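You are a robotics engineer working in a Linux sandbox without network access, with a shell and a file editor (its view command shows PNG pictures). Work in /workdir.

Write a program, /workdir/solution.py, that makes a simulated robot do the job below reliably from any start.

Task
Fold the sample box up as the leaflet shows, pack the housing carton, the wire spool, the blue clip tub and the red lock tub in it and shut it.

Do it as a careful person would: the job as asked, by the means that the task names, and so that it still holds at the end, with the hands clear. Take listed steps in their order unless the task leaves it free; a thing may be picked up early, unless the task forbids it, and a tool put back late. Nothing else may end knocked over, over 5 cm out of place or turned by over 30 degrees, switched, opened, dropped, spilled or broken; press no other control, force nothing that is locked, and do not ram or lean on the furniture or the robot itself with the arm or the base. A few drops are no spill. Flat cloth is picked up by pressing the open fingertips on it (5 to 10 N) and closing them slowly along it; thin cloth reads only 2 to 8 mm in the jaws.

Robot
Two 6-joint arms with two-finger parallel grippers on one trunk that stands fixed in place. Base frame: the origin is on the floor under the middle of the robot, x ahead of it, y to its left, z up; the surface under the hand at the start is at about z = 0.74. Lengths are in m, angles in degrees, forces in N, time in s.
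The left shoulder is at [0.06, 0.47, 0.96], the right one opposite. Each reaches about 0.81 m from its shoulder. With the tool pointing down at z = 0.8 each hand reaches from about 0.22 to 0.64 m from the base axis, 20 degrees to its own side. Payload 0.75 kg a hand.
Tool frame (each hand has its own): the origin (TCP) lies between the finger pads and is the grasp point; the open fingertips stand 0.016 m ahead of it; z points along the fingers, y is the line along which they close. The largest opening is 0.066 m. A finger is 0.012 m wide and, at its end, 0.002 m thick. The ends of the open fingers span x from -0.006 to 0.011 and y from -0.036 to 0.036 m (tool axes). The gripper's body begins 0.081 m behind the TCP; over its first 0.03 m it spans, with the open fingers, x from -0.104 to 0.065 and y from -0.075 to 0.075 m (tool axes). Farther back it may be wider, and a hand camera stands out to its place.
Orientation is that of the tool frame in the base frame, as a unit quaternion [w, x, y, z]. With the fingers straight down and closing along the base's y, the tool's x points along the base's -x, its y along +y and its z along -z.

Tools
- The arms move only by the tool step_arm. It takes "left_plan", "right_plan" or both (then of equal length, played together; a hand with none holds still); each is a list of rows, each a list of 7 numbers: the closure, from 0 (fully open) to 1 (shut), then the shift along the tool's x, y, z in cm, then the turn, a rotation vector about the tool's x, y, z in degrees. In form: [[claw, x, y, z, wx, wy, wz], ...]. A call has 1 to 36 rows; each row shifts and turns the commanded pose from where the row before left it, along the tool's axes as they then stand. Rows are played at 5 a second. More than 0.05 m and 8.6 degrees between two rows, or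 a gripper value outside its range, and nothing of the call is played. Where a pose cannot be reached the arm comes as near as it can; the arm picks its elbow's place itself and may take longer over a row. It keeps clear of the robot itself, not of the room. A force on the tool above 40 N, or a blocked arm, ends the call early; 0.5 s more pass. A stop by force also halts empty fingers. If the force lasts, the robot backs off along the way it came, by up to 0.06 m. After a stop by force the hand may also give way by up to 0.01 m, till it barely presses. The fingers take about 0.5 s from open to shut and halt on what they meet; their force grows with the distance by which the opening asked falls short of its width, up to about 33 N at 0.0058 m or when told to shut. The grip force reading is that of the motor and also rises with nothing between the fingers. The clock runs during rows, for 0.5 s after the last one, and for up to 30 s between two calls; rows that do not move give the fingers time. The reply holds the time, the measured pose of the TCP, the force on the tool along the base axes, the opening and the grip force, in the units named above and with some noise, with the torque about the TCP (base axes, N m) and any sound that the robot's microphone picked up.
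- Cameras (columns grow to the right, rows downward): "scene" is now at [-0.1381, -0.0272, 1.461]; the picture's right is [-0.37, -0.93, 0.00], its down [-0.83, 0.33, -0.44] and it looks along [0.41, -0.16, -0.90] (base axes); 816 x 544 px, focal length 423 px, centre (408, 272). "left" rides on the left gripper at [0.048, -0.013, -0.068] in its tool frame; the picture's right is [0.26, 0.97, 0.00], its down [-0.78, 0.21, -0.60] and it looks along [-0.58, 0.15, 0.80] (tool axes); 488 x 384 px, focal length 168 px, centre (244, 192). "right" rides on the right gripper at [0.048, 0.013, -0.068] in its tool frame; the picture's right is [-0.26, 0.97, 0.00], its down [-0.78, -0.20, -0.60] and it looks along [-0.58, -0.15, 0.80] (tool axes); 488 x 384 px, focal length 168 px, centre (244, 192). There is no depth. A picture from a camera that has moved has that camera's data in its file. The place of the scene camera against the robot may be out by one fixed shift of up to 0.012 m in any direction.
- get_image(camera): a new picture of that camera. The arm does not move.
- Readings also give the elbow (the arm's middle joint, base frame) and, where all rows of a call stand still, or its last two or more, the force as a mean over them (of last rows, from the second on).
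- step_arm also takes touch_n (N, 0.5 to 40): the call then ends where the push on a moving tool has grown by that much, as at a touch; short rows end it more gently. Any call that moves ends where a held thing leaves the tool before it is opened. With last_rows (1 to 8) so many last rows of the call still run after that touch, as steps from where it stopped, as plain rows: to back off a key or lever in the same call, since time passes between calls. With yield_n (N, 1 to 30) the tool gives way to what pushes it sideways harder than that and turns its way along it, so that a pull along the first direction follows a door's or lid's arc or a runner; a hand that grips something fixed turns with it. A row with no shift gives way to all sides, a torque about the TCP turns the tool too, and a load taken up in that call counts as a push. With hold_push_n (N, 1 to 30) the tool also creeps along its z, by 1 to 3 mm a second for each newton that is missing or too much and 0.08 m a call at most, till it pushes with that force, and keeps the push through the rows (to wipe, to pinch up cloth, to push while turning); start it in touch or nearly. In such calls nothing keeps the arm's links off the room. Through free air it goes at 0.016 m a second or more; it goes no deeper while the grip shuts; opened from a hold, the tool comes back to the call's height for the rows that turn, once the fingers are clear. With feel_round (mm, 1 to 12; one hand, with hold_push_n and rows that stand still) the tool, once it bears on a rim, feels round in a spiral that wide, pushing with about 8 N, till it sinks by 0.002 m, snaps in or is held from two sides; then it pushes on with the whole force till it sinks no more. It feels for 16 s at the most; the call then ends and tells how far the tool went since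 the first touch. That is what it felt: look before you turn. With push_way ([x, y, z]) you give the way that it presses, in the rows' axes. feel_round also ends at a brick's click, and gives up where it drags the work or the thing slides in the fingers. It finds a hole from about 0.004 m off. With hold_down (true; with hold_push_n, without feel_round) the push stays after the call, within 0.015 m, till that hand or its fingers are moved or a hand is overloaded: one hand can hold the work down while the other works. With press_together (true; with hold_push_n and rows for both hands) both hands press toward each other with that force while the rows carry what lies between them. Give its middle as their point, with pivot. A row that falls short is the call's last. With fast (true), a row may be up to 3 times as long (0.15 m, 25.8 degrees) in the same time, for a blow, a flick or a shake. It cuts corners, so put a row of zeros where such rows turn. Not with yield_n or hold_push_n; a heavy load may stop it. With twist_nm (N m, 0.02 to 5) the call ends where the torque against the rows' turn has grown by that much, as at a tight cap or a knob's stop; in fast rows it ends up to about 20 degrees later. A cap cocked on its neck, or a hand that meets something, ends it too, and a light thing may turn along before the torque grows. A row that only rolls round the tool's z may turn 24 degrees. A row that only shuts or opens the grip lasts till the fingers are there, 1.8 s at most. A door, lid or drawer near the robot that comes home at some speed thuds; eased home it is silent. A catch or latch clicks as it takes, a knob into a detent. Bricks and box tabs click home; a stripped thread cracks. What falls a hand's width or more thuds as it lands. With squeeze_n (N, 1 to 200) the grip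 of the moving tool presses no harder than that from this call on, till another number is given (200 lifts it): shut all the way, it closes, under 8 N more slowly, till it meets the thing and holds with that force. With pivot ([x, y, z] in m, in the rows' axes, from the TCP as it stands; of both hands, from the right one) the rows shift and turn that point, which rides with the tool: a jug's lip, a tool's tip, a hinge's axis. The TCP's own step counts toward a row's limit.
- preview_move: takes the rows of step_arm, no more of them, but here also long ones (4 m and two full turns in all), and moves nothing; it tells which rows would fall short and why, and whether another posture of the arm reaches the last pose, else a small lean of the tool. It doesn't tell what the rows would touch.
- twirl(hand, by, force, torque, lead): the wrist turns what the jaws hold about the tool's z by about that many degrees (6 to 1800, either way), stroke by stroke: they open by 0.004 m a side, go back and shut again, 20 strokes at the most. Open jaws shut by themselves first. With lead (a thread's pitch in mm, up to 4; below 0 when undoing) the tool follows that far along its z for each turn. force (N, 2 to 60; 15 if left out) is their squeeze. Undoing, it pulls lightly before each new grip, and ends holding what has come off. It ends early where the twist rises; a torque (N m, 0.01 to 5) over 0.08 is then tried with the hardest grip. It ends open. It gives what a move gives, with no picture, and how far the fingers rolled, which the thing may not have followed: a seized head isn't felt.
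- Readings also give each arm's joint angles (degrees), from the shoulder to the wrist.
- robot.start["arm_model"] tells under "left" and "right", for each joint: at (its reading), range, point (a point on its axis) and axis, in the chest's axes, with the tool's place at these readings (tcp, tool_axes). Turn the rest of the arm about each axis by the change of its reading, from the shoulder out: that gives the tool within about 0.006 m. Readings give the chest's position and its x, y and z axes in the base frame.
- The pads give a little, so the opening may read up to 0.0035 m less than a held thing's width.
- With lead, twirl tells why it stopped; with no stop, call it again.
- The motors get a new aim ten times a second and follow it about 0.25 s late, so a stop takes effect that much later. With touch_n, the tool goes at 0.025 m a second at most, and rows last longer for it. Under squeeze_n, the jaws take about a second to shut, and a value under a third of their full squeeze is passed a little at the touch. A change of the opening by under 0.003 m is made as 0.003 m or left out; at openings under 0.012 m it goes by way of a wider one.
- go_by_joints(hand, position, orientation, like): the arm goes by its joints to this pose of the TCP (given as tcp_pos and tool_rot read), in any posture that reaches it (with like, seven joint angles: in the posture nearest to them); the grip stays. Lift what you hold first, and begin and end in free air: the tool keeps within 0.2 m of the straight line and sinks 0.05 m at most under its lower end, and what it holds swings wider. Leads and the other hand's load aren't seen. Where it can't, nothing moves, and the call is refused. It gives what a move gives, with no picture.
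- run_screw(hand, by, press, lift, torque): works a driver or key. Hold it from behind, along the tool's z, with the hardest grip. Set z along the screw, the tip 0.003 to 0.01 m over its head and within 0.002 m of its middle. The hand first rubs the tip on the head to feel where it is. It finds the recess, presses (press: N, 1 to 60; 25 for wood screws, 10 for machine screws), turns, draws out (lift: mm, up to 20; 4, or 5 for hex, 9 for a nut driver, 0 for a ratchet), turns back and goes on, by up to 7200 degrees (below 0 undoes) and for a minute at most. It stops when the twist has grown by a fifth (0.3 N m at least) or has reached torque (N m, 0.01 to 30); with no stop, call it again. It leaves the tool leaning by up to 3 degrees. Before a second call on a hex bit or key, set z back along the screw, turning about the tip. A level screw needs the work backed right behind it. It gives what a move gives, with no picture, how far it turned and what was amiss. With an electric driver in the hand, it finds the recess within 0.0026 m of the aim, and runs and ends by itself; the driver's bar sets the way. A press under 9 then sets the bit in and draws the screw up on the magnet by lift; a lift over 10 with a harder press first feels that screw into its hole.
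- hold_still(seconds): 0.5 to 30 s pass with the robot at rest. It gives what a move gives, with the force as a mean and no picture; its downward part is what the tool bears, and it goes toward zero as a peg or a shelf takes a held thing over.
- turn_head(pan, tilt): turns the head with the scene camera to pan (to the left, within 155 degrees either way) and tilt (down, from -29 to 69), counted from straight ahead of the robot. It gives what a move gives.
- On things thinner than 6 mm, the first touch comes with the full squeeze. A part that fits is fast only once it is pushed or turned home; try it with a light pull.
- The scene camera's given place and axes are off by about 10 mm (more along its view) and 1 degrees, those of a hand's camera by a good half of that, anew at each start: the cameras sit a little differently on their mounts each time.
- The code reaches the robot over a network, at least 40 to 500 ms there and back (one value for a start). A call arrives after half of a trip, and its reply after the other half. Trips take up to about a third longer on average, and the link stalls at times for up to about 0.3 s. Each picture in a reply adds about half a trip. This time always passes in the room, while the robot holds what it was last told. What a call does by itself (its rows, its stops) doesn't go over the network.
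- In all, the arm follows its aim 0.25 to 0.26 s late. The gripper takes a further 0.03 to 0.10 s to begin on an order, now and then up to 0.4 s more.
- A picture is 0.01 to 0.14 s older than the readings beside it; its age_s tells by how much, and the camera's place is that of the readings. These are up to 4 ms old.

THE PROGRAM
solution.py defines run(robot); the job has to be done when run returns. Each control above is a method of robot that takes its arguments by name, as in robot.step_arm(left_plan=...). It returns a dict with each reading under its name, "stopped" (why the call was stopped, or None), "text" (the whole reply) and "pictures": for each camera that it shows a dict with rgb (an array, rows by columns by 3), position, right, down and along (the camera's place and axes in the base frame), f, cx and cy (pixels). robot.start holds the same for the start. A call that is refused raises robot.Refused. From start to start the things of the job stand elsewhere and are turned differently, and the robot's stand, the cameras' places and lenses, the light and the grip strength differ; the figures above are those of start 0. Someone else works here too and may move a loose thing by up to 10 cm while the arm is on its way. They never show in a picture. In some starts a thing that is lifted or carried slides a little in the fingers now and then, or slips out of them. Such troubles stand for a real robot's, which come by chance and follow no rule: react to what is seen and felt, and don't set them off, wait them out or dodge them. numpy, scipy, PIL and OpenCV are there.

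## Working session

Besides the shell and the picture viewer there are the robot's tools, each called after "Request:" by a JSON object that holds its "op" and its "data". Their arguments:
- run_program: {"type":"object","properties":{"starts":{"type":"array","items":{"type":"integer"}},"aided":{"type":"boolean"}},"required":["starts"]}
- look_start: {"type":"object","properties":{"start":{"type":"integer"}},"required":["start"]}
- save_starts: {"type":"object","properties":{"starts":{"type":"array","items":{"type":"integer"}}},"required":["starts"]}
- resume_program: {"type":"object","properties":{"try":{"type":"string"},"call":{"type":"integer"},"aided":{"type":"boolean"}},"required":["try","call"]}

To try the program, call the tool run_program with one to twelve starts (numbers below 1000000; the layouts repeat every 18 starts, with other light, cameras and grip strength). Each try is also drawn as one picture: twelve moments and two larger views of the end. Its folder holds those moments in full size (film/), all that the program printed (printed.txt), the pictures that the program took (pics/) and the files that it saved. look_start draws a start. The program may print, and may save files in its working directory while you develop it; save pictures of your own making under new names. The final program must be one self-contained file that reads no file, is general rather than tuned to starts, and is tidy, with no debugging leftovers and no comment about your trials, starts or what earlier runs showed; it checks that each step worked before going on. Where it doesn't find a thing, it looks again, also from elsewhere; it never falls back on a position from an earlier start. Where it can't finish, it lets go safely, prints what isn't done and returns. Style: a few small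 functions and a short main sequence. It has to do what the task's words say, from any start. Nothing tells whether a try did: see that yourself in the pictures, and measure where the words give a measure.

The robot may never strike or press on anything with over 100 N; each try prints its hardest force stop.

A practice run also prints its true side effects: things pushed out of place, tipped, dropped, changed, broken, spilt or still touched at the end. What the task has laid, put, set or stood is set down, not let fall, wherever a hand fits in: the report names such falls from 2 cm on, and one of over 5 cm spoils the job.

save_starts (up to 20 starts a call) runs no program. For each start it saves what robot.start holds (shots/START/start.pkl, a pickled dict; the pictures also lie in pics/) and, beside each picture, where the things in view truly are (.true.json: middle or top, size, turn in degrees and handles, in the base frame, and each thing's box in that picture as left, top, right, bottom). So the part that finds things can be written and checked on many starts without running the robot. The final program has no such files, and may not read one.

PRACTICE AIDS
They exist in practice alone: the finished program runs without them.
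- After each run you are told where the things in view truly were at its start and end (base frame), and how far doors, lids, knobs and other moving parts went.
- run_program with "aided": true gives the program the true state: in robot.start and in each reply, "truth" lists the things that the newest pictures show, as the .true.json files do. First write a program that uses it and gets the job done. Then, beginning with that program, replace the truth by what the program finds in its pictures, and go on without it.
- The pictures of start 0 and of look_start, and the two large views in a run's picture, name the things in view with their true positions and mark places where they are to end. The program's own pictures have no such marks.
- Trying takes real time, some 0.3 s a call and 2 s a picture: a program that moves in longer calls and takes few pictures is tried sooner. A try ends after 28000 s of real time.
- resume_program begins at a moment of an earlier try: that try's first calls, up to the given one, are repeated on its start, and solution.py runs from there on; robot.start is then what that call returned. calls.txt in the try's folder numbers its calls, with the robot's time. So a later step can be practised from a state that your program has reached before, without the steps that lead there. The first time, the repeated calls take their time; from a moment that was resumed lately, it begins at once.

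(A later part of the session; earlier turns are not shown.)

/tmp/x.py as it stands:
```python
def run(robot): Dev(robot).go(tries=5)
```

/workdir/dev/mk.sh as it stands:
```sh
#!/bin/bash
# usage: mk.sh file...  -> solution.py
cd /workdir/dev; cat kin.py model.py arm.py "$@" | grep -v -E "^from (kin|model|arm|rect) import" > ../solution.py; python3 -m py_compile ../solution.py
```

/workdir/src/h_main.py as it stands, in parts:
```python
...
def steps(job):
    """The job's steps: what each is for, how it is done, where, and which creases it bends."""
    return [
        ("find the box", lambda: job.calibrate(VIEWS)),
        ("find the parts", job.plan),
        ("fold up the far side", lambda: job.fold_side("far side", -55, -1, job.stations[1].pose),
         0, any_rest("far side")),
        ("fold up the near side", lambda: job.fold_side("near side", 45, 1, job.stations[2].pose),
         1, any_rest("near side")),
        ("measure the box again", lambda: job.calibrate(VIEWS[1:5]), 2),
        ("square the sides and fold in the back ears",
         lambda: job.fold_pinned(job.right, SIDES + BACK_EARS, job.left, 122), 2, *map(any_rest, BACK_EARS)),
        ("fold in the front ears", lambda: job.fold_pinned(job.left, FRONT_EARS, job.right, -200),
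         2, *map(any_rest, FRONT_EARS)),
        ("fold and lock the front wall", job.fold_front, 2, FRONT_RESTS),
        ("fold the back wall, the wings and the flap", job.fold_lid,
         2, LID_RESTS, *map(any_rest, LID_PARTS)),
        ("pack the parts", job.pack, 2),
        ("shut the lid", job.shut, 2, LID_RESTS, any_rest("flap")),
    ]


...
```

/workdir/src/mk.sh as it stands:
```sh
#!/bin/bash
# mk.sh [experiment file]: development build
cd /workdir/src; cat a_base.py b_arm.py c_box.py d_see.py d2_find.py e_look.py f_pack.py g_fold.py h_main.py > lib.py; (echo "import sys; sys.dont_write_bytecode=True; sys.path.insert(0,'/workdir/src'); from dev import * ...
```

```bash
cd /workdir; cat src/f_pack.py src/dev.py; cat dev/dryall.sh; cat dev/lg.sh
```

```text
# ---------------------------------------------------------------- moving the parts

SLOTS = list(product((32, -32), (-34, 30)))
LEANS = (0, 12, 22, 30, 37)
ABOVE = 1e5 * Z


def facing(place, arm):
    """A pose at this place whose -y points to the arm's shoulder."""
    dx, dy, _ = arm.shoulder - place
    return shift(*place) @ turn(Z, np.degrees(np.arctan2(dx, -dy)))


def holding(lean, tilt):
    """The hand round a part at the origin, closing along x and leaning to -y and to x."""
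    return shift(z=7 + 0.4 * abs(tilt)) @ turn(X, lean) @ turn(Y, tilt) @ tip(-1)


class Packer(Looker):
    """Clears the parts out of the box's way and packs them."""

    def places(self, but=None):
        return [pose[:3, 3] for name, pose in self.parts.items() if name != but]

    def stretch(self, name, arm):
        return distance(self.parts[name][:3, 3], arm.shoulder)

    def crowding(self, places, outward):
        """How near the camera and the motor of a hand at these places come to bulky things."""
        cells = [(places + span * outward - PLAN[0, 0])[..., 1::-1] / CELL for span in (-80, 60)]
        return sum((40 - sample(self.headroom, cell)).clip(0) for cell in cells)

    def carriage(self, start, goal):
        """A part's way from one pose to another, as low as the things on the table allow."""
        edges, way = self.box.standing(), []
        for pose in [blend(start, goal, t) for t in np.linspace(0, 1, 9)]:
            near = edges[distance(edges, pose[:3, 3]) < 80]
            way.append(shift(z=near[:, 2].max(initial=TABLE + HEIGHT) + 12 - pose[2, 3]) @ pose)
        return [start, *way, goal]

    def choose_grip(self, arm, name, goal, leans=LEANS):
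        """How to turn the hand on a part, and hold it, so that it can be taken to the goal."""
        part, edges = self.parts[name], self.box.standing()
        straight = facing(part[:3, 3], arm)
        poses = ([straight @ turn(Z, yaw) for yaw in range(-120, 121, 20)] if PARTS[name][1]
                 else [part @ turn(Z, yaw) for yaw in (90, -90)])

        def cost(pose):
            room = min(min(distance(edges, finger).min(initial=99) - 8,
                           distance(self.places(name), finger).min() - 28)
                       for finger in apply(pose, [36 * X, -36 * X]))
            crowding = self.crowding(pose[None, :3, 3], pose[:3, 1]).item()
            return abs(rotvec(inv(straight) @ pose)[2]) + 20 * max(0, 10 - room) + 4 * crowding

        poses = sorted(poses, key=cost)[:3]
        for tilts, lean, pose in product([[0], [10, -10]], leans, poses):
            for hold in [holding(lean, tilt) for tilt in tilts]:
                way = [shift(z=70) @ pose, *self.carriage(pose, goal)]
                if arm.margin([step @ hold for step in way]) > 7:
                    return pose, hold
        return None

    def spot(self, arm, name, level, within=110):
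        """Update a part's place from the hand's picture; returns by how much it changed."""
        before = self.parts.pop(name)
        pose = find_part(self.picture(arm), name, shift(*before[:2, 3], level), within)
        self.note_part(name, pose)
        need(pose is not None, f"the {name} is not where it should be")
        self.parts[name] = pose
        return distance(pose[:3, 3], before[:3, 3])

    def note_part(self, *a):
        pass

    def pick(self, arm, name, goal, leans):
        """Look at a part from above and grip it; returns its pose and the hand's hold on it."""
        for _ in range(3):
            grip = self.choose_grip(arm, name, goal, leans)
            need(grip, f"the {name} is out of reach")
            pose, hold = grip
            self.jump(arm, shift(z=85) @ pose @ hold)
            self.move(arm, Step(shift(z=65) @ pose @ hold, OPEN))
            if self.spot(arm, name, pose[2, 3]) < 25:
                break
        seen = self.parts[name]
        error = 0 if PARTS[name][1] else (rotvec(inv(pose) @ seen)[2] % 180) - 90
        pose = pose_of((pose @ turn(Z, error))[:3, :3], seen[:3, 3])
        self.move(arm, Step(shift(z=35) @ pose @ hold), Step(pose @ hold, pace=10), Step(rows=2))
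        need(arm.pose[2, 3] < arm.aim[2, 3] + 7, f"a finger came down on the {name}")
        self.move(arm, Step(gap=0, rows=4), Step(rows=2))
        need(-8 < arm.opening - 2 * PARTS[name][0][1] < 4, f"the hand missed the {name}")
        return pose, hold

    def move_part(self, arm, name, goal, leans=LEANS):
        self.park(self.left if arm is self.right else self.right)
        pose, hold = self.pick(arm, name, goal, leans)
        way = [step @ hold for step in self.carriage(pose, goal)]
        arm.way_back = way[-2::-1]
        self.move(arm, Step(way[1], pace=12), *map(Step, way[2:-1]),
                  Step(shift(z=25) @ way[-1], pace=12), Step(rows=2))
        need(arm.opening > 25, f"the {name} was lost on the way")
        if arm.pose[2, 3] > arm.aim[2, 3] + 7:
            self.shunned.append(goal[:3, 3])
            raise Trouble(f"something is in the way of the {name}")
        self.move(arm, Step(shift(z=-1) @ way[-1], pace=8), Step(rows=2))
        arm.way_back, self.parts[name] = [], goal @ turn(Z, 90)
        self.move(arm, Step(gap=arm.opening + 13, rows=3), Step(rows=1),
                  Step(shift(z=30) @ way[-1], pace=12), Step(shift(z=80) @ way[-1]), Step(gap=OPEN))

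    def relocate(self, arm, name, allowed, cost=0):
        """Move a part to the best bare place of those allowed; False if this hand cannot."""
        open_table, reach = clearance(~self.table), distance(PLAN, arm.shoulder)
        apart = np.min([distance(PLAN, place) for place in self.places(name) + self.shunned], 0)
        way = distance(PLAN, self.parts[name][:3, 3])
        crowding = self.crowding(PLAN, unit((PLAN - arm.shoulder) * (1, 1, 0)))
        allowed = (allowed & (open_table > 40) & (apart > 60) & (way > 10) & (crowding < 15)
                   & (reach < 672) & (PLAN[..., 0] > 285) & (clearance(shadow(self.box, PLAN, ABOVE)) > 40))
        cost = (cost + 0.1 * way + 0.7 * (70 - open_table).clip(0) + 2 * (70 - apart).clip(0) + crowding
                + (np.abs(reach - 430) - 100).clip(0))
        goal = facing(PLAN.reshape(-1, 3)[(cost + 1e6 * ~allowed).argmin()], arm)
        if not (allowed.any() and self.choose_grip(arm, name, goal)):
            return False
        self.move_part(arm, name, goal)
        return True

    def room(self, stations):
        """Where on PLAN a part would be in the way of the box or the hands at these stations."""
        taken = np.zeros(PLAN.shape[:2], bool)
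        for start, end in zip([self.box] + stations, stations):
            for t in np.linspace(0, 1, 6):
                taken |= shadow(Box(blend(start.pose, end.pose, t), start.angles), PLAN, ABOVE)
        x, y, _ = np.moveaxis(apply(inv(stations[-1].pose), PLAN), -1, 0)
        return (clearance(taken) < 30) | (np.abs(x + 20) < 85) & (y > 0) & (y < 270)

    def clear_way(self, stations):
        """Move loose parts out of the room; a hand that cannot puts them where the other can."""
        room, middle = self.room(stations), distance(PLAN, (360, 0))
        for _ in range(2 * len(PARTS)):
            names = [name for name in self.loose(30)
                     if room.flat[distance(PLAN, self.parts[name][:3, 3]).argmin()]]
            if not names:
                return self.park()
            name = min(names, key=lambda name: self.stretch(name, self.left))
            need(any(self.relocate(arm, name, *where) for where in [[clearance(room) > 14], [middle < 90, middle]]
                     for arm in self.arms), f"there is no room for the {name}")
        raise Trouble("the parts could not be cleared away")

    def loose(self, slack=0):
        """The parts that do not lie in the tray, clear of its walls."""
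        places = {name: apply(inv(self.box.pose), self.parts[name][:3, 3]) for name in PARTS}
        return [name for name, (x, y, _) in places.items() if not self.packed and (
            self.box.angles["front"] < 80 or abs(x) > 50 + slack or abs(y + 5) > 44 + slack)]

    def free_slot(self, arm, name):
        """A free place in the tray, as far from the arm as may be, and how the hand may lean there."""
        side = np.sign(arm.shoulder[1])
        spots = grid((0, -4, CARD / 2), (44, 38), 2).reshape(-1, 3)
        cost = np.min([distance(spots, slot) for slot in SLOTS], 0) + spots @ (-0.02, 0.1 * side, 0)
        for place in apply(inv(self.box.pose), self.places(name)):
            cost += 5 * (60 - distance(spots, place)).clip(0)
        spot = spots[cost.argmin()]
        slot = levelled(self.box.pose) @ shift(*spot) @ turn(Z, 90 + 90 * side)
        return slot, LEANS[:4] if side * spot[1] < -20 else LEANS[:3]

    def stow(self, name):
        """Put a part in the tray and see that it lies there, or else bring it nearer."""
        arms = sorted(self.arms, key=lambda arm: self.stretch(name, arm))
        for arm in arms:
            slot, leans = self.free_slot(arm, name)
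            if self.choose_grip(arm, name, slot, leans):
                self.move_part(arm, name, slot, leans)
                return self.spot(arm, name, TABLE + CARD, 12)
        need(any(self.relocate(arm, name, distance(PLAN, arm.shoulder) < 590) for arm in arms),
             f"the {name} is out of reach")

    def pack(self):
        """Put the parts in the tray, the farthest first."""
        self.inspect(self.left, 20)
        self.headroom = np.minimum(self.headroom, clearance(shadow(self.box, PLAN, ABOVE)) + 15)
        for _ in range(3 * len(PARTS)):
            if self.loose():
                self.stow(max(self.loose(), key=lambda name: min(self.stretch(name, arm) for arm in self.arms)))
        need(not self.loose(), f"not in the box: {', '.join(self.loose())}")
        self.packed = True
from lib import *
import lib,pickle,sys,os,shutil,glob,traceback,time
NAMES={'right side':'near side','left side':'far side','right front ear':'near front ear','left front ear':'far front ear','right back ear':'near back ear','left back ear':'far back ear','front wall':'front','wall top':'top','inner wall':'inner','back wall':'back','lid':'lid','lid flap':'flap','left lid wing':'far wing','right lid wing':'near wing'}
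np.set_printoptions(suppress=True,precision=1,linewidth=200)
def short(n): return ''.join(w[0] for w in n.split()) if ' ' in n else n
fm=lambda v,d=0:','.join(f'{x:.{d}f}' for x in v)
class Link:
    def __init__(s,robot,owner): s.r,s.o,s.Refused=robot,owner,robot.Refused
    def __getattr__(s,k):
        def f(**a):
            s.o.n+=1; r=getattr(s.r,k)(**a); s.o.learn(r); return r
        return f
class Dev(Job):
    def __init__(s,robot,resume=None):
        s.out=open('out.txt','w'); s.states={}; shutil.copy('/workdir/src/lib.py','lib_copy.txt'); s.scores=[]
        if resume:
            best=None
            for f in glob.glob(f'/workdir/runs/{resume}*/state.pkl'):
                S=pickle.load(open(f,'rb')); t=min(S,key=lambda t:abs(t-robot.start['time'])); e=abs(t-robot.start['time'])
                if best is None or e<best[0]: best=e,S,t
            _,S,t=best; s.states={k:v for k,v in S.items() if k<=t}
            vars(s).update(pickle.loads(S[t])); s.robot=Link(robot,s); s.clicks=getattr(s,'clicks',0); s.shunned=getattr(s,'shunned',[]); s.creased=getattr(s,'creased',set()); s.headroom=getattr(s,'headroom',np.full(PLAN.shape[:2],99,'f4')); s.say('resumed at',t,robot.start['time']); s.shown={}; s.learn(robot.start)
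            if 'left_tcp_pos' in robot.start:
                for a in s.arms: a.read(robot.start)
        else:
            s.truth=Box(lying(0,0,0)); s.tilt=0; s.shown={}; s.n=0; s.things={}; s.stage=0; s.learn(robot.start); Job.__init__(s,Link(robot,s),robot.start); s.robot.turn_head(pan=0,tilt=58)
    def say(s,*a): print(s.n,*a,file=s.out,flush=True)
    def learn(s,r):
        s.truth=Box(s.truth.pose,s.truth.angles); s.time=r.get('time',0) or getattr(s,'time',0); s.aided=bool(r.get('truth')) or getattr(s,'aided',False)
        for x in r.get('truth') or []:
            if x['name']=='sample box': s.truth.pose=lying(x['centre'][0]*1e3,x['centre'][1]*1e3,x['yaw']+180); s.tilt=(round(x['centre'][2]*1e3-741.5),x['tilt'])
            elif x['name'][11:] in NAMES: s.truth.angles[NAMES[x['name'][11:]]]=x['now']
            else: s.things[x['name']]=x
    def save(s):
        s.states[s.time]=pickle.dumps({k:v for k,v in vars(s).items() if k not in('out','states','robot','brightest','table')}|{'brightest':{}}|({'table':s.table} if hasattr(s,'table') else {}))
    def flush(s): pickle.dump(s.states,open('state.pkl','wb'))
    def jump(s,a,p):
        try: Job.jump(s,a,p); s.save()
        finally: s.changes('jump '+a.name[0])
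    def changes(s,tag=None):
        b=s.truth; now={short(k):round(v) for k,v in b.angles.items()}; now['@']=fm([*b.pose[:2,3],rotvec(b.pose)[2]])+(str(s.tilt) if s.tilt and (abs(s.tilt[0])>1 or s.tilt[1]) else '')
        for k in PARTS:
            if k in s.things: t=s.things[k]; now[short(k)+'@']=fm(np.array(t['centre'])*1e3-[0,0,751])+(f" tilt{t['tilt']}" if t.get('tilt') else '')
        d=' '.join(f'{k}={v}' for k,v in now.items() if (v!=s.shown.get(k) if '@' in k else abs(v-s.shown.get(k,0))>1) and not s.shown.update({k:v}))
        if tag and d: s.say(tag,d)
        return d
    def move_both(s,plans,**k):
        try: Job.move_both(s,plans,**k); s.save()
        finally:
            f=sys._getframe(1)
            while f.f_code.co_name in('move','move_both','stroke'): f=f.f_back
            for a in plans: s.note(f.f_code.co_name,a)
    def picture(s,arm):
        p=Job.picture(s,arm); os.makedirs('d',exist_ok=True); pickle.dump(dict(pose=p.pose,tool=arm.pose,gains=s.gains[arm.name],box=s.box,truth=s.truth,tilt=s.tilt,gap=arm.opening,things=s.things,parts=s.parts),open(f'd/{s.n:03d}_{arm.name}.pkl','wb')); return p
    def note_fit(s,arm,picture,fit):
        m=fit.model; who=arm.name[0] if arm else 'scene'
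        if not isinstance(m,Box): s.say('fingers',f's{fit.support:.2f}',fm(twist_of(m.pose),1))
        elif s.aided:
            d=inv(s.truth.pose)@m.pose; s.say('fit',who,f's{fit.support:.2f}',fm(d[:3,3],1),fm(rotvec(d),1),*[f'{short(k)}={v:.0f}/{s.truth.angles[k]:.0f}' for k,v in m.angles.items() if abs(v-s.truth.angles[k])>4])
        else: s.say('fit',who,f's{fit.support:.2f}',fm([*m.pose[:3,3],rotvec(m.pose)[2]]),*[f'{short(k)}={v:.0f}' for k,v in m.angles.items() if v>2])
    def note_part(s,name,pose):
        t=s.things.get(name); s.say('part',short(name),f's{SC[-1]:.2f}',None if pose is None else fm(pose[:2,3]-(np.array(t['centre'][:2])*1e3 if t else 0),1),f"y{(rotvec(pose)[2]-t['yaw']+90)%180-90:.0f}" if t and pose is not None and 'carton' in name else '')
    def pick(s,arm,name,goal,leans):
        s.say('pick',arm.name[0],short(name),fm(s.parts[name][:2,3]),'->',fm(goal[:2,3])); p,h=Job.pick(s,arm,name,goal,leans); s.say('lean',fm(np.degrees(np.arcsin(h[:2,2])))); return p,h
    def note(s,tag,a):
        Bi=inv(s.truth.pose if s.aided else s.box.pose); p=apply(Bi@a.pose,(3.4,0,16)); e=p-apply(Bi@a.aim,(3.4,0,16))
        ex=[l for l in s.reply['text'].split('\n') if any(w in l for w in('sound','click','thud','hear','stopped in','out of reach'))]
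        r=Bi[:3,:3]@rotvec(a.pose@inv(a.aim))
        s.say(tag[:8],a.name[0],fm(p),'e',fm(e),*(['r',fm(r)] if np.abs(r).max()>1.5 else []),f'g{a.opening:.0f}/{a.grip:.0f} F{np.linalg.norm(s.reply[a.name+"_contact_force"]):.0f}',s.changes(),*[x[:200] if 'reach' in x else x[:70] for x in ex])
    def let_go(s): s.say('LET GO'); Job.let_go(s)
    def go(s,until=99,tries=4):
        S=steps(s)
        def loud(*a):
            tb=traceback.extract_tb(sys.exc_info()[2]); s.say('TROUBLE',*a[1:],'<'.join(f.name for f in tb[::-1][1:5])); print(s.n,S[s.stage][0],':',*a[1:]); s.troubles+=1
            if s.troubles>=tries: raise SystemError('enough')
        lib.print=loud; s.troubles=0
        try:
            while s.stage<min(until,len(S)):
                s.say('=====',s.stage,S[s.stage][0],round(s.time)); s.save(); s.attempt(*S[s.stage][1:]); s.stage+=1; s.flush()
                if s.stage in(1,5):
                    for a in s.arms: s.say(a.name,np.degrees(a.offset),twist_of(a.mount@inv(a.given_mount),a.mount[:3,3]))
                if s.stage==2: s.say('stations',*[fm(b.pose[:2,3]) for b in s.stations])
            s.let_go(); s.park(); print('done',s.stage,round(s.time))
        except (Trouble,SystemError) as e: print('failed',s.stage,e)
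        finally: s.flush(); s.changes('end')
SC=[0]
def match_part(*a,f=lib.match_part):
    r=f(*a); SC.append(r[0]); return r
lib.match_part=match_part
def run(robot): Dev(robot).go(tries=3)
cd /workdir/dev; timeout 550 python3 dry2.py 0 1 2 3 4 5 6 7 8 > /tmp/a.txt 2>&1 & timeout 550 python3 dry2.py 9 10 11 12 13 14 15 16 17 > /tmp/b.txt 2>&1; wait; cat /tmp/a.txt /tmp/b.txt | grep -v '^done' | sed 's/flip:plat=[0-9]* take_wall:plat=[0-9]*//; s/roll:hands=[0-9]* lift_front:hands=[0-9]* stroke:hands=[0-9]* unpin:hands=[0-9]*//'; python3 plans.py
#!/bin/bash
# lg.sh RUN from to
f=/workdir/runs/$1/out.txt; [ -f $f ] || f=$(ls /workdir/runs/$1*/out.txt)
awk -v a=${2:-0} -v b=${3:-9999} '$1>=a && $1<=b' $f | cut -c1-290
```

```bash
cd /workdir; sed -i 's/job.left, 122)/job.left, 160)/' src/h_main.py; bash src/mk.sh /tmp/x.py; cd dev; (timeout 300 python3 dry2.py 2 14 7 ) 2>&1 | cut -c1-400
```

```text
done 11 0
2 763 s lviews5 lbct0 lhc12 lws30 rrlt30 lws22 lhc12 lbct0 rrlt0 | cpu 17
done 11 0
14 734 s lrlt0 lbct0 lws12 lws12 lhc12 lrlt0 lbct0 | calibrate@1718:plat=1 move_part@1094:tester=14 pick@32:tester=15 move_part@1142:tester=15 cpu 16
done 11 0
7 757 s lrlt0 lws0 rhc0 lbct12 lrlt12 rhc0 lws0 | cpu 16
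```

Request:
{"op": "run_program", "data": {"starts": [14,20,7], "aided": true}}

```text
start 14: the program ran to its end; ended at 864 s after 395 calls; force stops 0; side effects: none; picture: runs/076_start14/film.png
truly, at the start (base frame, m): sample box middle [0.377, -0.211, 0.741], turned 145.0 degrees; housing carton middle [0.513, 0.103, 0.751], turned -119.0 degrees; sample box inside top [0.376, -0.212, 0.743], turned 145.0 degrees; wire spool middle [0.378, 0.039, 0.751], turned 30.0 degrees; blue clip tub middle [0.432, 0.174, 0.751], turned -150.0 degrees; red lock tub middle [0.276, 0.058, 0.751], turned 143.0 degrees; sample box right side middle [0.287, -0.148, 0.741], turned to 0.0 degrees (shut 90.0, open 0.0); black test lead middle [0.348, 0.279, 0.743]; sample box right front ear middle [0.348, -0.06, 0.741], turned to -0.0 degrees (shut 90.0, open 0.0); black lead plug middle [0.467, 0.256, 0.746], turned -90.0 degrees; sample box front wall middle [0.437, -0.125, 0.741], turned to -0.0 degrees (shut 90.0, open 0.0); sample box right back ear middle [0.227, -0.234, 0.741], turned to 0.0 degrees (shut 90.0, open 0.0); sample box wall top middle [0.453, -0.102, 0.741], turned to -0.0 degrees (shut 90.0, open 0.0); sample box back wall middle [0.317, -0.297, 0.741], turned to -0.0 degrees (shut 90.0, open 0.0); sample box inner wall middle [0.468, -0.081, 0.741], turned to 0.0 degrees (shut 90.0, open 0.0); black lead plug middle [0.467, 0.302, 0.746], turned -90.0 degrees
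truly, at the end (base frame, m): sample box middle [0.336, -0.026, 0.741], turned 176.0 degrees; housing carton middle [0.301, -0.058, 0.754], turned -95.0 degrees; sample box inside top [0.336, -0.028, 0.743], turned 176.0 degrees; wire spool middle [0.364, -0.063, 0.754], turned -31.0 degrees; blue clip tub middle [0.304, 0.006, 0.754], turned -173.0 degrees; red lock tub middle [0.368, 0.002, 0.754], turned 113.0 degrees; red test lead middle [0.348, 0.377, 0.743]; black test lead middle [0.348, 0.279, 0.743]; red lead plug middle [0.467, 0.4, 0.746], turned -90.0 degrees; green lead plug middle [0.467, 0.452, 0.746], turned -90.0 degrees; red lead plug middle [0.467, 0.354, 0.746], turned -90.0 degrees; black lead plug middle [0.467, 0.302, 0.746], turned -90.0 degrees; black lead plug middle [0.467, 0.256, 0.746], turned -90.0 degrees; sample box right back ear middle [0.271, -0.1, 0.765], turned to 89.4 degrees (shut 90.0, open 0.0); sample box back wall middle [0.331, -0.108, 0.765], turned to 87.3 degrees (shut 90.0, open 0.0); orange t-shirt middle [0.411, -0.699, 0.77], its own corners (two of the hem, then the upper outer ends) [[0.357, -0.717, 0.741], [0.369, -0.654, 0.741], [0.398, -0.603, 0.741], [0.457, -0.721, 0.745]], the middle of its top edge [0.4, -0.646, 0.771], 21% lying open
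truly, parts that move: sample box right side turns from 90 (shut) to 0 (open) degrees: 0 at the start, 0 to 146.8 on the way, 89.2 at the end; sample box right front ear turns from 90 (shut) to 0 (open) degrees: -0 at the start, -24 to 145.8 on the way, 89.6 at the end; sample box front wall turns from 90 (shut) to 0 (open) degrees: -0 at the start, -0.8 to 90.9 on the way, 89.4 at the end; sample box right back ear turns from 90 (shut) to 0 (open) degrees: 0 at the start, -24.4 to 156.3 on the way, 89.4 at the end; sample box wall top turns from 90 (shut) to 0 (open) degrees: -0 at the start, -0.3 to 97.7 on the way, 89.2 at the end; sample box back wall turns from 90 (shut) to 0 (open) degrees: -0 at the start, -3.7 to 90.5 on the way, 87.3 at the end; sample box inner wall turns from 90 (shut) to 0 (open) degrees: 0 at the start, 0 to 108.9 on the way, 90 at the end; sample box left side turns from 90 (shut) to 0 (open) degrees: 0 at the start, 0 to 142.5 on the way, 89.2 at the end
47 fold up the far side : the hand missed the blue clip tub
done 11 864

start 20: the program ran to its end; ended at 978 s after 394 calls; force stops 0; side effects: none; picture: runs/076_start20/film.png
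truly, at the start (base frame, m): sample box middle [0.5, -0.327, 0.741], turned 139.0 degrees; housing carton middle [0.476, 0.084, 0.751], turned -108.0 degrees; sample box inside top [0.499, -0.328, 0.743], turned 139.0 degrees; wire spool middle [0.47, -0.047, 0.751], turned 18.0 degrees; blue clip tub middle [0.369, 0.044, 0.751], turned -155.0 degrees; red lock tub middle [0.601, -0.091, 0.751], turned 124.0 degrees; sample box back wall middle [0.431, -0.406, 0.741], turned to -0.0 degrees (shut 90.0, open 0.0); sample box left back ear middle [0.515, -0.478, 0.741], turned to 0.0 degrees (shut 90.0, open 0.0); sample box right back ear middle [0.348, -0.334, 0.741], turned to 0.0 degrees (shut 90.0, open 0.0); sample box lid middle [0.366, -0.482, 0.741], turned to -0.0 degrees (shut 90.0, open 0.0); sample box left side middle [0.583, -0.399, 0.741], turned to 0.0 degrees (shut 90.0, open 0.0); sample box right side middle [0.417, -0.255, 0.741], turned to 0.0 degrees (shut 90.0, open 0.0); sample box left lid wing middle [0.439, -0.55, 0.741], turned to 0.0 degrees (shut 90.0, open 0.0); sample box right lid wing middle [0.288, -0.419, 0.741], turned to 0.0 degrees (shut 90.0, open 0.0); black test lead middle [0.448, 0.229, 0.743]; sample box front wall middle [0.569, -0.247, 0.741], turned to -0.0 degrees (shut 90.0, open 0.0)
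truly, at the end (base frame, m): sample box middle [0.379, -0.009, 0.741], turned 178.0 degrees; housing carton middle [0.344, -0.041, 0.754], turned -92.0 degrees; sample box inside top [0.379, -0.011, 0.743], turned 178.0 degrees; wire spool middle [0.407, -0.043, 0.754], turned -23.0 degrees; blue clip tub middle [0.412, 0.02, 0.754], turned 167.0 degrees; red lock tub middle [0.349, 0.023, 0.754], turned 176.0 degrees; red test lead middle [0.448, 0.327, 0.743]; black test lead middle [0.448, 0.229, 0.743]
truly, parts that move: sample box back wall turns from 90 (shut) to 0 (open) degrees: -0 at the start, -3.7 to 90.5 on the way, 87.3 at the end; sample box left back ear turns from 90 (shut) to 0 (open) degrees: 0 at the start, -11.1 to 154.6 on the way, 89.4 at the end; sample box right back ear turns from 90 (shut) to 0 (open) degrees: 0 at the start, -23.9 to 158.3 on the way, 89.4 at the end; sample box lid turns from 90 (shut) to 0 (open) degrees: -0 at the start, -9.4 to 92.7 on the way, 92.7 at the end; sample box left side turns from 90 (shut) to 0 (open) degrees: 0 at the start, 0 to 141.4 on the way, 89.2 at the end; sample box right side turns from 90 (shut) to 0 (open) degrees: 0 at the start, 0 to 146.6 on the way, 89.2 at the end; sample box left lid wing turns from 90 (shut) to 0 (open) degrees: 0 at the start, -0.6 to 148.1 on the way, 87.9 at the end; sample box right lid wing turns from 90 (shut) to 0 (open) degrees: 0 at the start, 0 to 147.8 on the way, 87.7 at the end
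done 11 978

start 7: the program ran to its end; ended at 953 s after 400 calls; force stops 0; side effects: none; picture: runs/076_start7/film.png
truly, at the start (base frame, m): sample box middle [0.517, -0.185, 0.741], turned -180.0 degrees; housing carton middle [0.325, -0.167, 0.751], turned 40.0 degrees; sample box inside top [0.517, -0.187, 0.743], turned -180.0 degrees; wire spool middle [0.434, 0.085, 0.751], turned 128.0 degrees; blue clip tub middle [0.531, 0.151, 0.751], turned 6.0 degrees; red lock tub middle [0.447, 0.165, 0.751], turned 1.0 degrees; sample box right front ear middle [0.406, -0.078, 0.741], turned to -0.0 degrees (shut 90.0, open 0.0); sample box inner wall middle [0.516, -0.027, 0.741], turned to 0.0 degrees (shut 90.0, open 0.0); sample box right side middle [0.406, -0.186, 0.741], turned to 0.0 degrees (shut 90.0, open 0.0); sample box wall top middle [0.516, -0.053, 0.741], turned to -0.0 degrees (shut 90.0, open 0.0); sample box right back ear middle [0.407, -0.29, 0.741], turned to 0.0 degrees (shut 90.0, open 0.0); sample box front wall middle [0.516, -0.08, 0.741], turned to -0.0 degrees (shut 90.0, open 0.0); black test lead middle [0.348, 0.329, 0.743]; black lead plug middle [0.467, 0.306, 0.746], turned -90.0 degrees; sample box back wall middle [0.517, -0.291, 0.741], turned to -0.0 degrees (shut 90.0, open 0.0); sample box right lid wing middle [0.417, -0.394, 0.741], turned to 0.0 degrees (shut 90.0, open 0.0)
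truly, at the end (base frame, m): sample box middle [0.336, -0.032, 0.741], turned 176.0 degrees; housing carton middle [0.369, -0.003, 0.754], turned 86.0 degrees; sample box inside top [0.336, -0.033, 0.743], turned 176.0 degrees; wire spool middle [0.306, 0.002, 0.754], turned 80.0 degrees; blue clip tub middle [0.364, -0.069, 0.754], turned -53.0 degrees; red lock tub middle [0.299, -0.062, 0.754], turned -54.0 degrees; red test lead middle [0.348, 0.427, 0.743]; black test lead middle [0.348, 0.329, 0.743]; red lead plug middle [0.467, 0.404, 0.746], turned -90.0 degrees; red lead plug middle [0.467, 0.45, 0.746], turned -90.0 degrees; black lead plug middle [0.467, 0.352, 0.746], turned -90.0 degrees; green lead plug middle [0.467, 0.502, 0.746], turned -90.0 degrees; black lead plug middle [0.467, 0.306, 0.746], turned -90.0 degrees; orange t-shirt middle [0.411, -0.649, 0.77], its own corners (two of the hem, then the upper outer ends) [[0.357, -0.667, 0.741], [0.369, -0.604, 0.741], [0.398, -0.553, 0.741], [0.457, -0.671, 0.745]], the middle of its top edge [0.4, -0.596, 0.771], 21% lying open; sample box right back ear middle [0.27, -0.105, 0.765], turned to 89.4 degrees (shut 90.0, open 0.0); sample box back wall middle [0.33, -0.114, 0.765], turned to 87.3 degrees (shut 90.0, open 0.0)
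truly, parts that move: sample box right front ear turns from 90 (shut) to 0 (open) degrees: -0 at the start, -23.6 to 145.9 on the way, 89.6 at the end; sample box inner wall turns from 90 (shut) to 0 (open) degrees: 0 at the start, 0 to 110.1 on the way, 90.7 at the end; sample box right side turns from 90 (shut) to 0 (open) degrees: 0 at the start, 0 to 146.7 on the way, 89.2 at the end; sample box wall top turns from 90 (shut) to 0 (open) degrees: -0 at the start, -0.3 to 97.6 on the way, 88.5 at the end; sample box right back ear turns from 90 (shut) to 0 (open) degrees: 0 at the start, -24 to 156.4 on the way, 89.4 at the end; sample box front wall turns from 90 (shut) to 0 (open) degrees: -0 at the start, -0.9 to 90.8 on the way, 89.4 at the end; sample box back wall turns from 90 (shut) to 0 (open) degrees: -0 at the start, -4.5 to 90.5 on the way, 87.3 at the end; sample box right lid wing turns from 90 (shut) to 0 (open) degrees: 0 at the start, 0 to 148.5 on the way, 88.1 at the end
done 11 953
```

```bash
cd /workdir; bash dev/lg.sh 076_start14 30 70
```

```text
31 fingers s0.73 1.1,0.3,0.0,-0.2,-0.1,0.1
31 fingers s0.90 0.2,1.5,-0.5,0.5,-0.1,-0.6
31 left [-0.1 -0.  -0.1  0.5  0.3  2.5] [ 0.6  1.3 10.7  0.   0.  -0. ]
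31 right [ 0.4  0.4 -0.4 -0.3  0.5 -1.4] [-2.6  2.   2.5  0.1  0.1  0.8]
31 ===== 1 find the parts 51
32 fit scene s0.95 -1.7,3.0,-0.4 -0.4,-0.0,0.0
33 stations 377,-208 398,-160 338,-30
33 ===== 2 fold up the far side 51
34 fit scene s0.95 -1.6,3.1,-0.5 -0.5,-0.0,-0.0
34 pick l rlt 276,62 -> 500,175
36 pick l -239,166,70 e -0,1,-0 g66/0 F5 
37 part rlt s0.91 0.0,0.5 
38 pick l -239,162,5 e -1,-0,-1 g66/0 F4 
39 pick l -240,163,4 e -3,-0,-2 g41/28 F6 rlt@=275,57,0
39 lean 0,0
40 move_par l -122,388,29 e -1,1,-1 g41/28 F5 rlt@=501,175,24
41 move_par l -122,388,5 e -1,1,0 g41/28 F8 rlt@=502,175,0
42 move_par l -123,387,82 e -2,1,-3 g66/0 F8 
42 pick l bct 429,176 -> 420,190
44 pick l -180,347,71 e -1,1,1 g66/0 F6 
45 part bct s0.95 0.0,0.0 
46 pick l -177,348,4 e -1,1,-1 g66/0 F5 bct@=426,83,0
47 pick l -177,349,3 e -2,2,-3 g0/22 F4 
47 TROUBLE the hand missed the blue clip tub pick<pick<move_part<relocate
47 LET GO
48 let_go l -177,348,92 e -1,1,-3 g0/22 F9 
50 fit scene s0.95 -1.7,3.1,-0.4 -0.5,-0.0,-0.0
52 fit r s0.84 -2.5,2.4,0.1 0.0,-0.0,0.4
54 fit scene s0.95 -1.6,3.0,-0.9 -0.4,0.0,0.0
54 pick l bct 423,86 -> 415,190
56 pick l -134,271,69 e -1,1,-2 g66/0 F5 
57 part bct s0.93 -1.5,-0.5 
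58 pick l -131,267,4 e -1,-1,-1 g66/0 F5 
59 pick l -132,267,1 e -3,-1,-5 g40/28 F8 bct@=422,82,0
59 lean 0,0
60 move_par l -199,351,30 e -0,1,-0 g40/28 F4 bct@=416,190,29 tilt1
61 move_par l -200,352,3 e -1,1,-1 g40/28 F4 bct@=416,190,2 tilt1
62 move_par l -200,351,83 e -2,1,-3 g66/0 F9 bct@=417,190,0
62 pick l ws 378,42 -> 565,150
64 pick l -144,209,71 e 0,1,1 g66/0 F5 
65 part ws s0.78 -1.5,0.0 
66 pick l -145,205,4 e -1,1,-1 g66/0 F4 
67 pick l -146,205,3 e -3,1,-2 g42/28 F5 ws@=376,39,0
67 lean 0,12
68 move_par l -58,405,25 e -4,1,-5 g42/28 F17 ws@=564,153,21 tilt1
69 move_par l -55,405,4 e -1,2,-0 g42/28 F10 ws@=566,151,0
70 move_par l -53,406,84 e 0,2,-1 g66/0 F7 ws@=567,151,0
```

View /workdir/runs/076_start14/film.png

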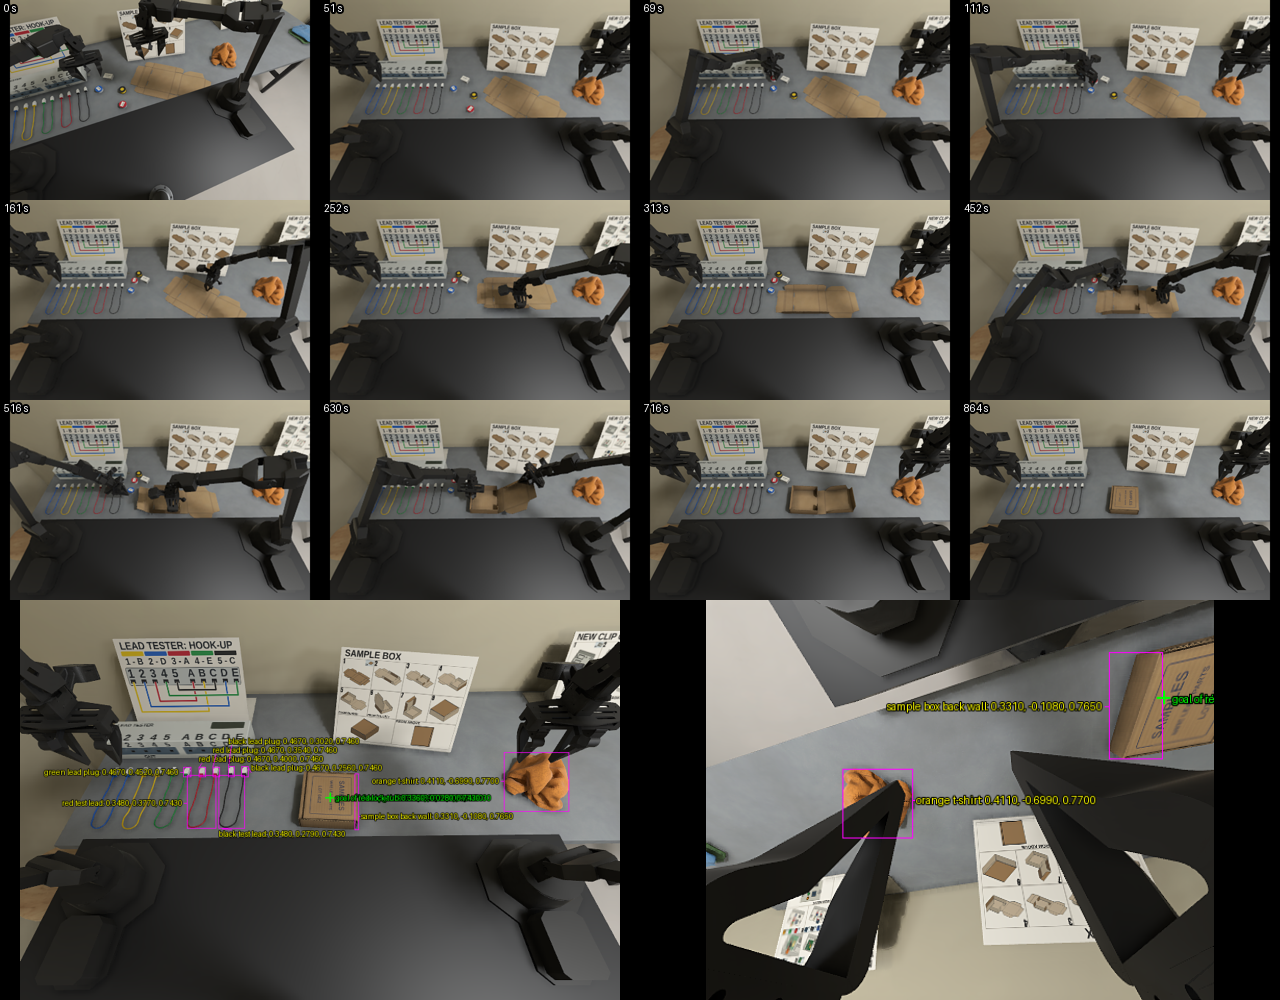

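```bash
cd /workdir; for r in 076_start14 076_start20 076_start7; do echo == $r; grep -E "push_lid|seat_tab|tuck_fro|TROUBLE" runs/$r/out.txt | cut -c1-200 | tail -32; done
```

```text
== 076_start14
47 TROUBLE the hand missed the blue clip tub pick<pick<move_part<relocate
251 tuck_fro l -4,69,27 e -0,2,1 g42/2 F15 ffe=92 nfe=92 front=86 inner=23
252 tuck_fro l -5,72,20 e -1,3,-1 g36/1 F13 ffe=90 nfe=90 front=88 top=98 inner=41
253 tuck_fro l -7,74,10 e -3,1,-3 g30/1 F14 inner=59
254 tuck_fro l -7,74,10 e -4,-3,-2 g19/13 F18 top=84 inner=81 @=340,-38,-2
255 tuck_fro l -6,78,11 e -4,-1,2 g8/28 F15 fs=88 ns=88 front=90 top=71 inner=109
256 seat_tab l -4,84,24 e -2,1,-5 g23/1 F10 top=73 inner=106 @=339,-36,-2
257 seat_tab l -2,86,24 e -0,2,-1 g25/7 F11 top=80 inner=101
257 seat_tab r -2,-37,2 e -2,-1,1 r -1,-1,2 g0/20 F21 
258 seat_tab l -1,88,23 e 0,3,2 g27/12 F24  heard: click, click
258 seat_tab r -2,-39,2 e -2,-3,0 r -1,-1,3 g0/19 F29  heard: click, click
259 seat_tab r -3,-43,2 e -2,-1,1 r -1,-1,2 g0/20 F19 @=341,-30,-3
373 push_lid l -3,81,48 e -2,1,-0 g0/21 F19 
376 push_lid r 2,-42,91 e 2,1,3 g0/22 F14 back=90 lid=41 rlt@=368,1,3
377 push_lid l -3,114,72 e -1,-0,-2 g0/21 F14 rlt@=368,2,3
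378 push_lid r 1,-30,72 e 1,-0,2 g0/22 F15 lid=63
379 push_lid l 1,65,87 e 2,2,1 g0/21 F15 lid=65 flap=104
380 push_lid r 2,-26,62 e 2,1,2 g0/22 F14 lid=75 flap=100 rlt@=369,2,3
380 push_lid l -0,71,59 e 1,2,-0 g0/20 F6 
381 push_lid r 1,-26,54 e 1,-1,-1 g0/22 F9 back=87 lid=86 flap=91 rlt@=368,1,3
381 push_lid l -1,75,55 e -0,0,-0 g0/21 F4 
382 push_lid l -2,119,62 e -1,0,-1 g0/21 F15 
383 push_lid r 0,-25,66 e -1,0,-0 g0/22 F9 fbe=89 lid=89 flap=89 @=336,-26,-4 bct@=304,6,3 rlt@=368,2,3
== 076_start20
246 tuck_fro l 6,68,27 e 1,0,1 g42/1 F13 front=84 top=85 inner=34
247 tuck_fro l 4,72,16 e -0,2,-4 g36/2 F12 front=88 top=97 inner=47
248 tuck_fro l 1,74,7 e -4,0,-5 g30/1 F16 inner=61
249 tuck_fro l 0,76,8 e 0,0,0 g17/6 F8 top=76 inner=93 stopped in row 1 (left hand): the held thing left the tool; the comman
250 tuck_fro r 4,-34,2 e -1,-2,1 r -1,-1,2 g0/23 F21 
251 tuck_fro l 0,76,9 e -4,-2,-3 g17/6 F10 
252 tuck_fro l 1,79,9 e -3,-2,1 g8/25 F17 fs=88 front=90 top=72 inner=109
253 seat_tab l 3,85,24 e -2,-1,-5 g22/0 F9 inner=106 @=379,-20,-1
254 seat_tab l 5,87,24 e -0,0,-0 g24/6 F14 top=78 inner=102
254 seat_tab r 4,-34,2 e -2,-1,1 r -1,-2,3 g0/23 F26 
255 seat_tab l 5,89,23 e 0,2,3 g26/12 F30 top=80 inner=100 heard: click, click
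255 seat_tab r 6,-40,2 e -0,-7,1 r -2,-2,3 g0/23 F29  heard: click, click
256 seat_tab r 5,-46,2 e -1,-3,1 r -1,-1,2 g0/23 F21 @=381,-10,-2
372 push_lid l 3,80,49 e -2,-0,0 g0/24 F21 
375 push_lid r 9,-43,92 e 2,0,3 g0/24 F15 back=90 lid=39 @=379,-10,-2 bct@=412,19,3
376 push_lid l 4,113,72 e -2,0,-2 g0/24 F14 @=379,-8,-2 hc@=345,-40,3 ws@=408,-42,3 bct@=412,21,3 rlt@=350,24,3
377 push_lid r 7,-31,72 e 2,0,2 g0/24 F16 lid=62 @=380,-8,-2
378 push_lid l 7,63,87 e 2,2,1 g0/24 F13 flap=109 bct@=412,22,3
379 push_lid r 8,-28,63 e 2,0,3 g0/24 F13 lid=74 flap=106 bct@=412,21,3
379 push_lid l 6,68,58 e 0,1,-2 g0/24 F5 
380 push_lid r 8,-27,54 e 2,-2,-1 g0/24 F10 back=87 lid=86 flap=91 @=379,-9,-2 hc@=344,-41,3 ws@=407,-43,3 bct@=412,20,3 rlt@=349,23,3
380 push_lid l 5,75,53 e -1,0,-2 g0/25 F4 
381 push_lid l 5,118,61 e -1,0,-1 g0/24 F13 
382 push_lid r 7,-25,67 e -0,1,0 g0/25 F7 lid=90 flap=89
== 076_start7
253 tuck_fro l -2,70,28 e 1,2,1 g42/1 F14 ns=91 ffe=91 nfe=91 front=86 top=92 inner=24
254 tuck_fro l -3,73,19 e 0,2,-3 g36/2 F11 front=88 top=97 inner=43
255 tuck_fro l -6,75,11 e -2,1,-3 g31/1 F14 inner=60
256 tuck_fro l -5,75,11 e -3,-4,-1 g19/14 F12 top=85 inner=79 @=333,-40,-2
257 tuck_fro l -6,79,12 e -2,-3,3 g8/20 F17 ns=88 front=90 top=70 inner=110 @=334,-40,-2
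258 seat_tab l -3,84,27 e -1,-1,-3 g22/1 F12 top=72 inner=107 @=333,-38,-2
259 seat_tab l -3,86,25 e -1,-0,-0 g24/7 F16 top=78 inner=102
259 seat_tab r -1,-36,3 e 0,-2,1 r -1,-1,2 g0/26 F23 
260 seat_tab l -2,88,25 e 0,1,3 g26/12 F26 top=80 inner=100 heard: click, click
260 seat_tab r -0,-39,3 e 1,-5,1 r -1,-2,3 g0/26 F31  heard: click, click
261 seat_tab r 0,-41,4 e 1,-3,1 g0/26 F19 @=333,-34,-3
378 push_lid l -3,83,46 e -2,2,-2 g0/24 F19 
381 push_lid r 1,-41,92 e 1,1,4 g0/26 F14 back=90 lid=41 flap=72 @=335,-32,-4 bct@=363,-69,3
382 push_lid l -2,114,73 e -2,-0,-1 g0/24 F15 lid=43 @=336,-32,-4 hc@=369,-4,3 ws@=306,1,3 bct@=364,-69,3 rlt@=298,-63,3
383 push_lid r -1,-29,72 e 0,-0,2 g0/25 F13 lid=65
384 push_lid l 1,66,86 e 2,2,-0 g0/24 F14 flap=102 hc@=369,-3,3 rlt@=299,-63,3
385 push_lid r -1,-25,62 e 0,0,2 g0/26 F13 lid=76 flap=98
385 push_lid l 0,72,59 e 1,3,-1 g0/24 F5 
386 push_lid r -0,-24,56 e 1,0,-0 g0/26 F7 lid=84 flap=93
386 push_lid l -1,76,54 e 0,0,-1 g0/24 F5 
387 push_lid l -2,119,61 e -1,0,-1 g0/24 F15 
388 push_lid r -2,-24,66 e -1,-0,-0 g0/26 F10 back=87 lid=91 flap=88
```

```bash
cd /workdir; cat dev/dry2.py | cut -c1-260; cat dev/plans.py | cut -c1-200
```

```text
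# dry run of the whole job on the planner's own beliefs: dry2.py START...
import sys,os,pickle,json,time
from fake import *
import dev
from dev import *
class Dry(Dev):
    def calibrate(s,v):
        if not s.stays:
            s.box=Box(s.truth.pose); s.stays=[1]; d=s.robot.r.start['pictures']['scene']; P=Picture(d,camera_pose(d),s.gains['scene'])
            f=s.search(P,60,8,1.2); P.pose=s.box.pose@inv(f.model.pose)@P.pose; s.P=P
            v_,u_=np.mgrid[:544,:816]; r=np.dstack([(u_-408)/P.focal,(v_-272)/P.focal,0*u_+1])@P.pose[:3,:3].T; w=P.pose[:3,3]+r*((TABLE-P.pose[2,3])/r[...,2:]); lx,ly=s.robot.r.lead
            m=(w[...,1]<ly-62)&(w[...,1]>ly-260)&(w[...,0]>lx+100)&(w[...,0]<lx+450); col=np.median(P.rgb[m&(P.robot<.1)],0); P.rgb[m]=col
            s.parts={k:shift(*np.array(s.things[k]['centre'][:2])*1e3,TABLE)@turn(Z,s.things[k]['yaw']) for k in PARTS}; s.first=dict(s.parts); s.aided=False; s.learn=lambda r:None
        for arm in s.arms[::-1]:
            ok=0
            for x,y,*view in v:
                try: s.jump(arm,viewpoint(arm,apply(s.box.pose,(x,y,0)),*view)); ok+=1
                except Trouble: pass
            if ok<len(v): s.notes.append(f'{arm.name[0]}views{ok}')
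            s.park(arm)
    def save(s): pass
    def flush(s): pass
    def overview(s): s.park(); return s.P
    def take_stock(s): s.park()
    def glance(s,arm,*d,slid=0):
        if sys._getframe(2).f_code.co_name in('flip','lift_front'): s.box=s.box.bent(**d[0][0])
        if d and d[0] is FRONT_RESTS: s.box=s.box.bent(**d[0][-1]); s.clicks=2
        return True
    def spot(s,*a): return 0
    def holds(s,*a): pass
    def pick(s,arm,name,goal,leans):
        s.robot.r.width=2e-3*PARTS[name][0][1]-.002; r=Job.pick(s,arm,name,goal,leans); s.moves.append((r[0][:3,3],goal[:3,3])); s.notes.append(f"{arm.name[0]}{short(name)}{np.degrees(np.arccos(-r[1][2,2])):.0f}"+('t' if abs(r[1][0,2])>.01 else '')); return r
    def flip(s,arm,name,*a):
        s.robot.r.width=.045; Job.flip(s,arm,name,*a)
lib.Arm.command_for=lambda s,j,*a:s.forward(j)[0]
lib.need=lambda c,m,f=lib.need: f(c or 'came down' in m or 'lost on' in m,m)
LEAD={0:(348,229),1:(348,329),2:(448,229),3:(348,329),4:(348,429),5:(348,329),6:(398,379),7:(348,329),8:(448,379),9:(298,279),10:(298,329),11:(298,279),12:(348,429),13:(348,279),14:(348,279),15:(398,429),16:(398,229),17:(348,429)}
os.makedirs('/tmp/f',exist_ok=True); os.chdir('/tmp/f')
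for n in map(int,sys.argv[1:]):
    t=time.time(); F=Fake(n); F.lead=LEAD[n]; D=Dry(F); D.notes=[]; D.moves=[]; D.go(tries=1,until=int(os.environ.get('U',99))); print(n,round(F.t),'s',*D.notes,'|',*[f'{k[0]}@{k[1]}:{k[2]}={v}' for k,v in F.near.items() if v<int(os.environ.get('N',2)) or k[2]
    im=(255*(np.clip(D.P.top_view(D.P.rgb,PLAN)[0],0,255)/255)**.8).astype('u1')[...,::-1].copy(); im[D.table]=im[D.table]*.8+[0,40,0]
    D.box=Box(D.truth.pose); r=D.room(D.stations); im[r]=im[r]*.8+[0,0,50]
    im=cv2.resize(im[::-1,::-1],None,fx=2,fy=2); px=lambda p:(int((550-p[1])*.4),int((750-p[0])*.4))
    for a,b in [m for m in D.moves if m[1][2]<741]: cv2.line(im,px(a),px(b),(255,255,0),1); cv2.circle(im,px(b),9,(255,255,0),2)
    im[cv2.resize(D.headroom[::-1,::-1],None,fx=2,fy=2)<1]//=2; x,y=F.lead; cv2.rectangle(im,px((x+189,y-42)),px((x+289,y+430)),(255,0,255),1)
    cv2.putText(im,str(n),(4,20),0,.7,(0,255,255),2); cv2.imwrite(f'/tmp/f/{n:02d}.png',im)
import cv2,numpy as np
ims=[cv2.imread(f'/tmp/f/{n:02d}.png') for n in range(18)]; ims+=[ims[0]*0]*2
cv2.imwrite('/workdir/v/a.png',np.vstack([np.hstack(ims[i:i+4]) for i in range(0,20,4)]))
```

```bash
cd /workdir; bash dev/dryall.sh 2>&1 | cut -c1-260
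```

```text
0 738 s lrlt0 lhc22 lws22 lws22 lhc22 rbct0 lrlt0 | calibrate@1718:plat=1 move_part@1094:tester=4 pick@32:tester=5 move_part@1142:tester=5 cpu 14
1 717 s lws0 lbct0 lrlt22 lws12 lhc0 lbct0 | cpu 13
2 763 s lviews5 lbct0 lhc12 lws30 rrlt30 lws22 lhc12 lbct0 rrlt0 | cpu 16
3 718 s lhc0 lbct0 lws22 lhc12 lrlt0 lbct0 | cpu 14
4 701 s lhc0 lbct12 lrlt12 lws0 lhc0 | cpu 14
5 734 s lws0 lbct0 lrlt0 lbct12 lhc12 lws0 lrlt0 | calibrate@1718:plat=1 pick@32:tester=15 move_part@1142:tester=15 cpu 14
6 728 s lrlt0 lws12 lbct12 lhc12 lrlt0 lws0 | calibrate@1718:plat=1 cpu 15
7 757 s lrlt0 lws0 rhc0 lbct12 lrlt12 rhc0 lws0 | cpu 16
8 693 s lrlt22 lbct12 lws0 lhc0 | cpu 14
9 722 s lviews5 lbct0 lhc12 rws22 lhc12 lrlt12 lbct0 | move_part@1094:tester=7 pick@32:tester=-1 move_part@1142:tester=-1 cpu 13
10 734 s lws0 lrlt0 lbct0 lhc12 lbct12 lrlt0 lws0 | calibrate@1718:plat=-7 move_part@1094:tester=16 pick@32:tester=8 move_part@1142:tester=8 cpu 14
11 738 s lws0 lbct0 lrlt12 lrlt12 lhc12 lws0 lbct0 | pick@32:tester=18 move_part@1142:tester=18 cpu 15
12 728 s lrlt0 lbct0 lws12 lhc12 lbct0 lrlt0 | pick@32:tester=15 move_part@1142:tester=15 cpu 14
13 735 s lrlt0 lhc0 lws12 lws12 lbct12 lrlt0 lhc0 | calibrate@1718:plat=1 move_part@1094:tester=14 pick@32:tester=15 move_part@1142:tester=15 cpu 15
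14 734 s lrlt0 lbct0 lws12 lws12 lhc12 lrlt0 lbct0 | calibrate@1718:plat=1 move_part@1094:tester=14 pick@32:tester=15 move_part@1142:tester=15 cpu 15
15 682 s lws12 lrlt12 lbct0 lhc0 | cpu 14
16 740 s lhc12 lws22 rbct37 lrlt30 lws22 lhc12 rbct0 | pick@32:tester=-3 move_part@1142:tester=-3 cpu 17
17 711 s lbct0 lws22 lhc12 lbct0 lrlt0 | cpu 14
```

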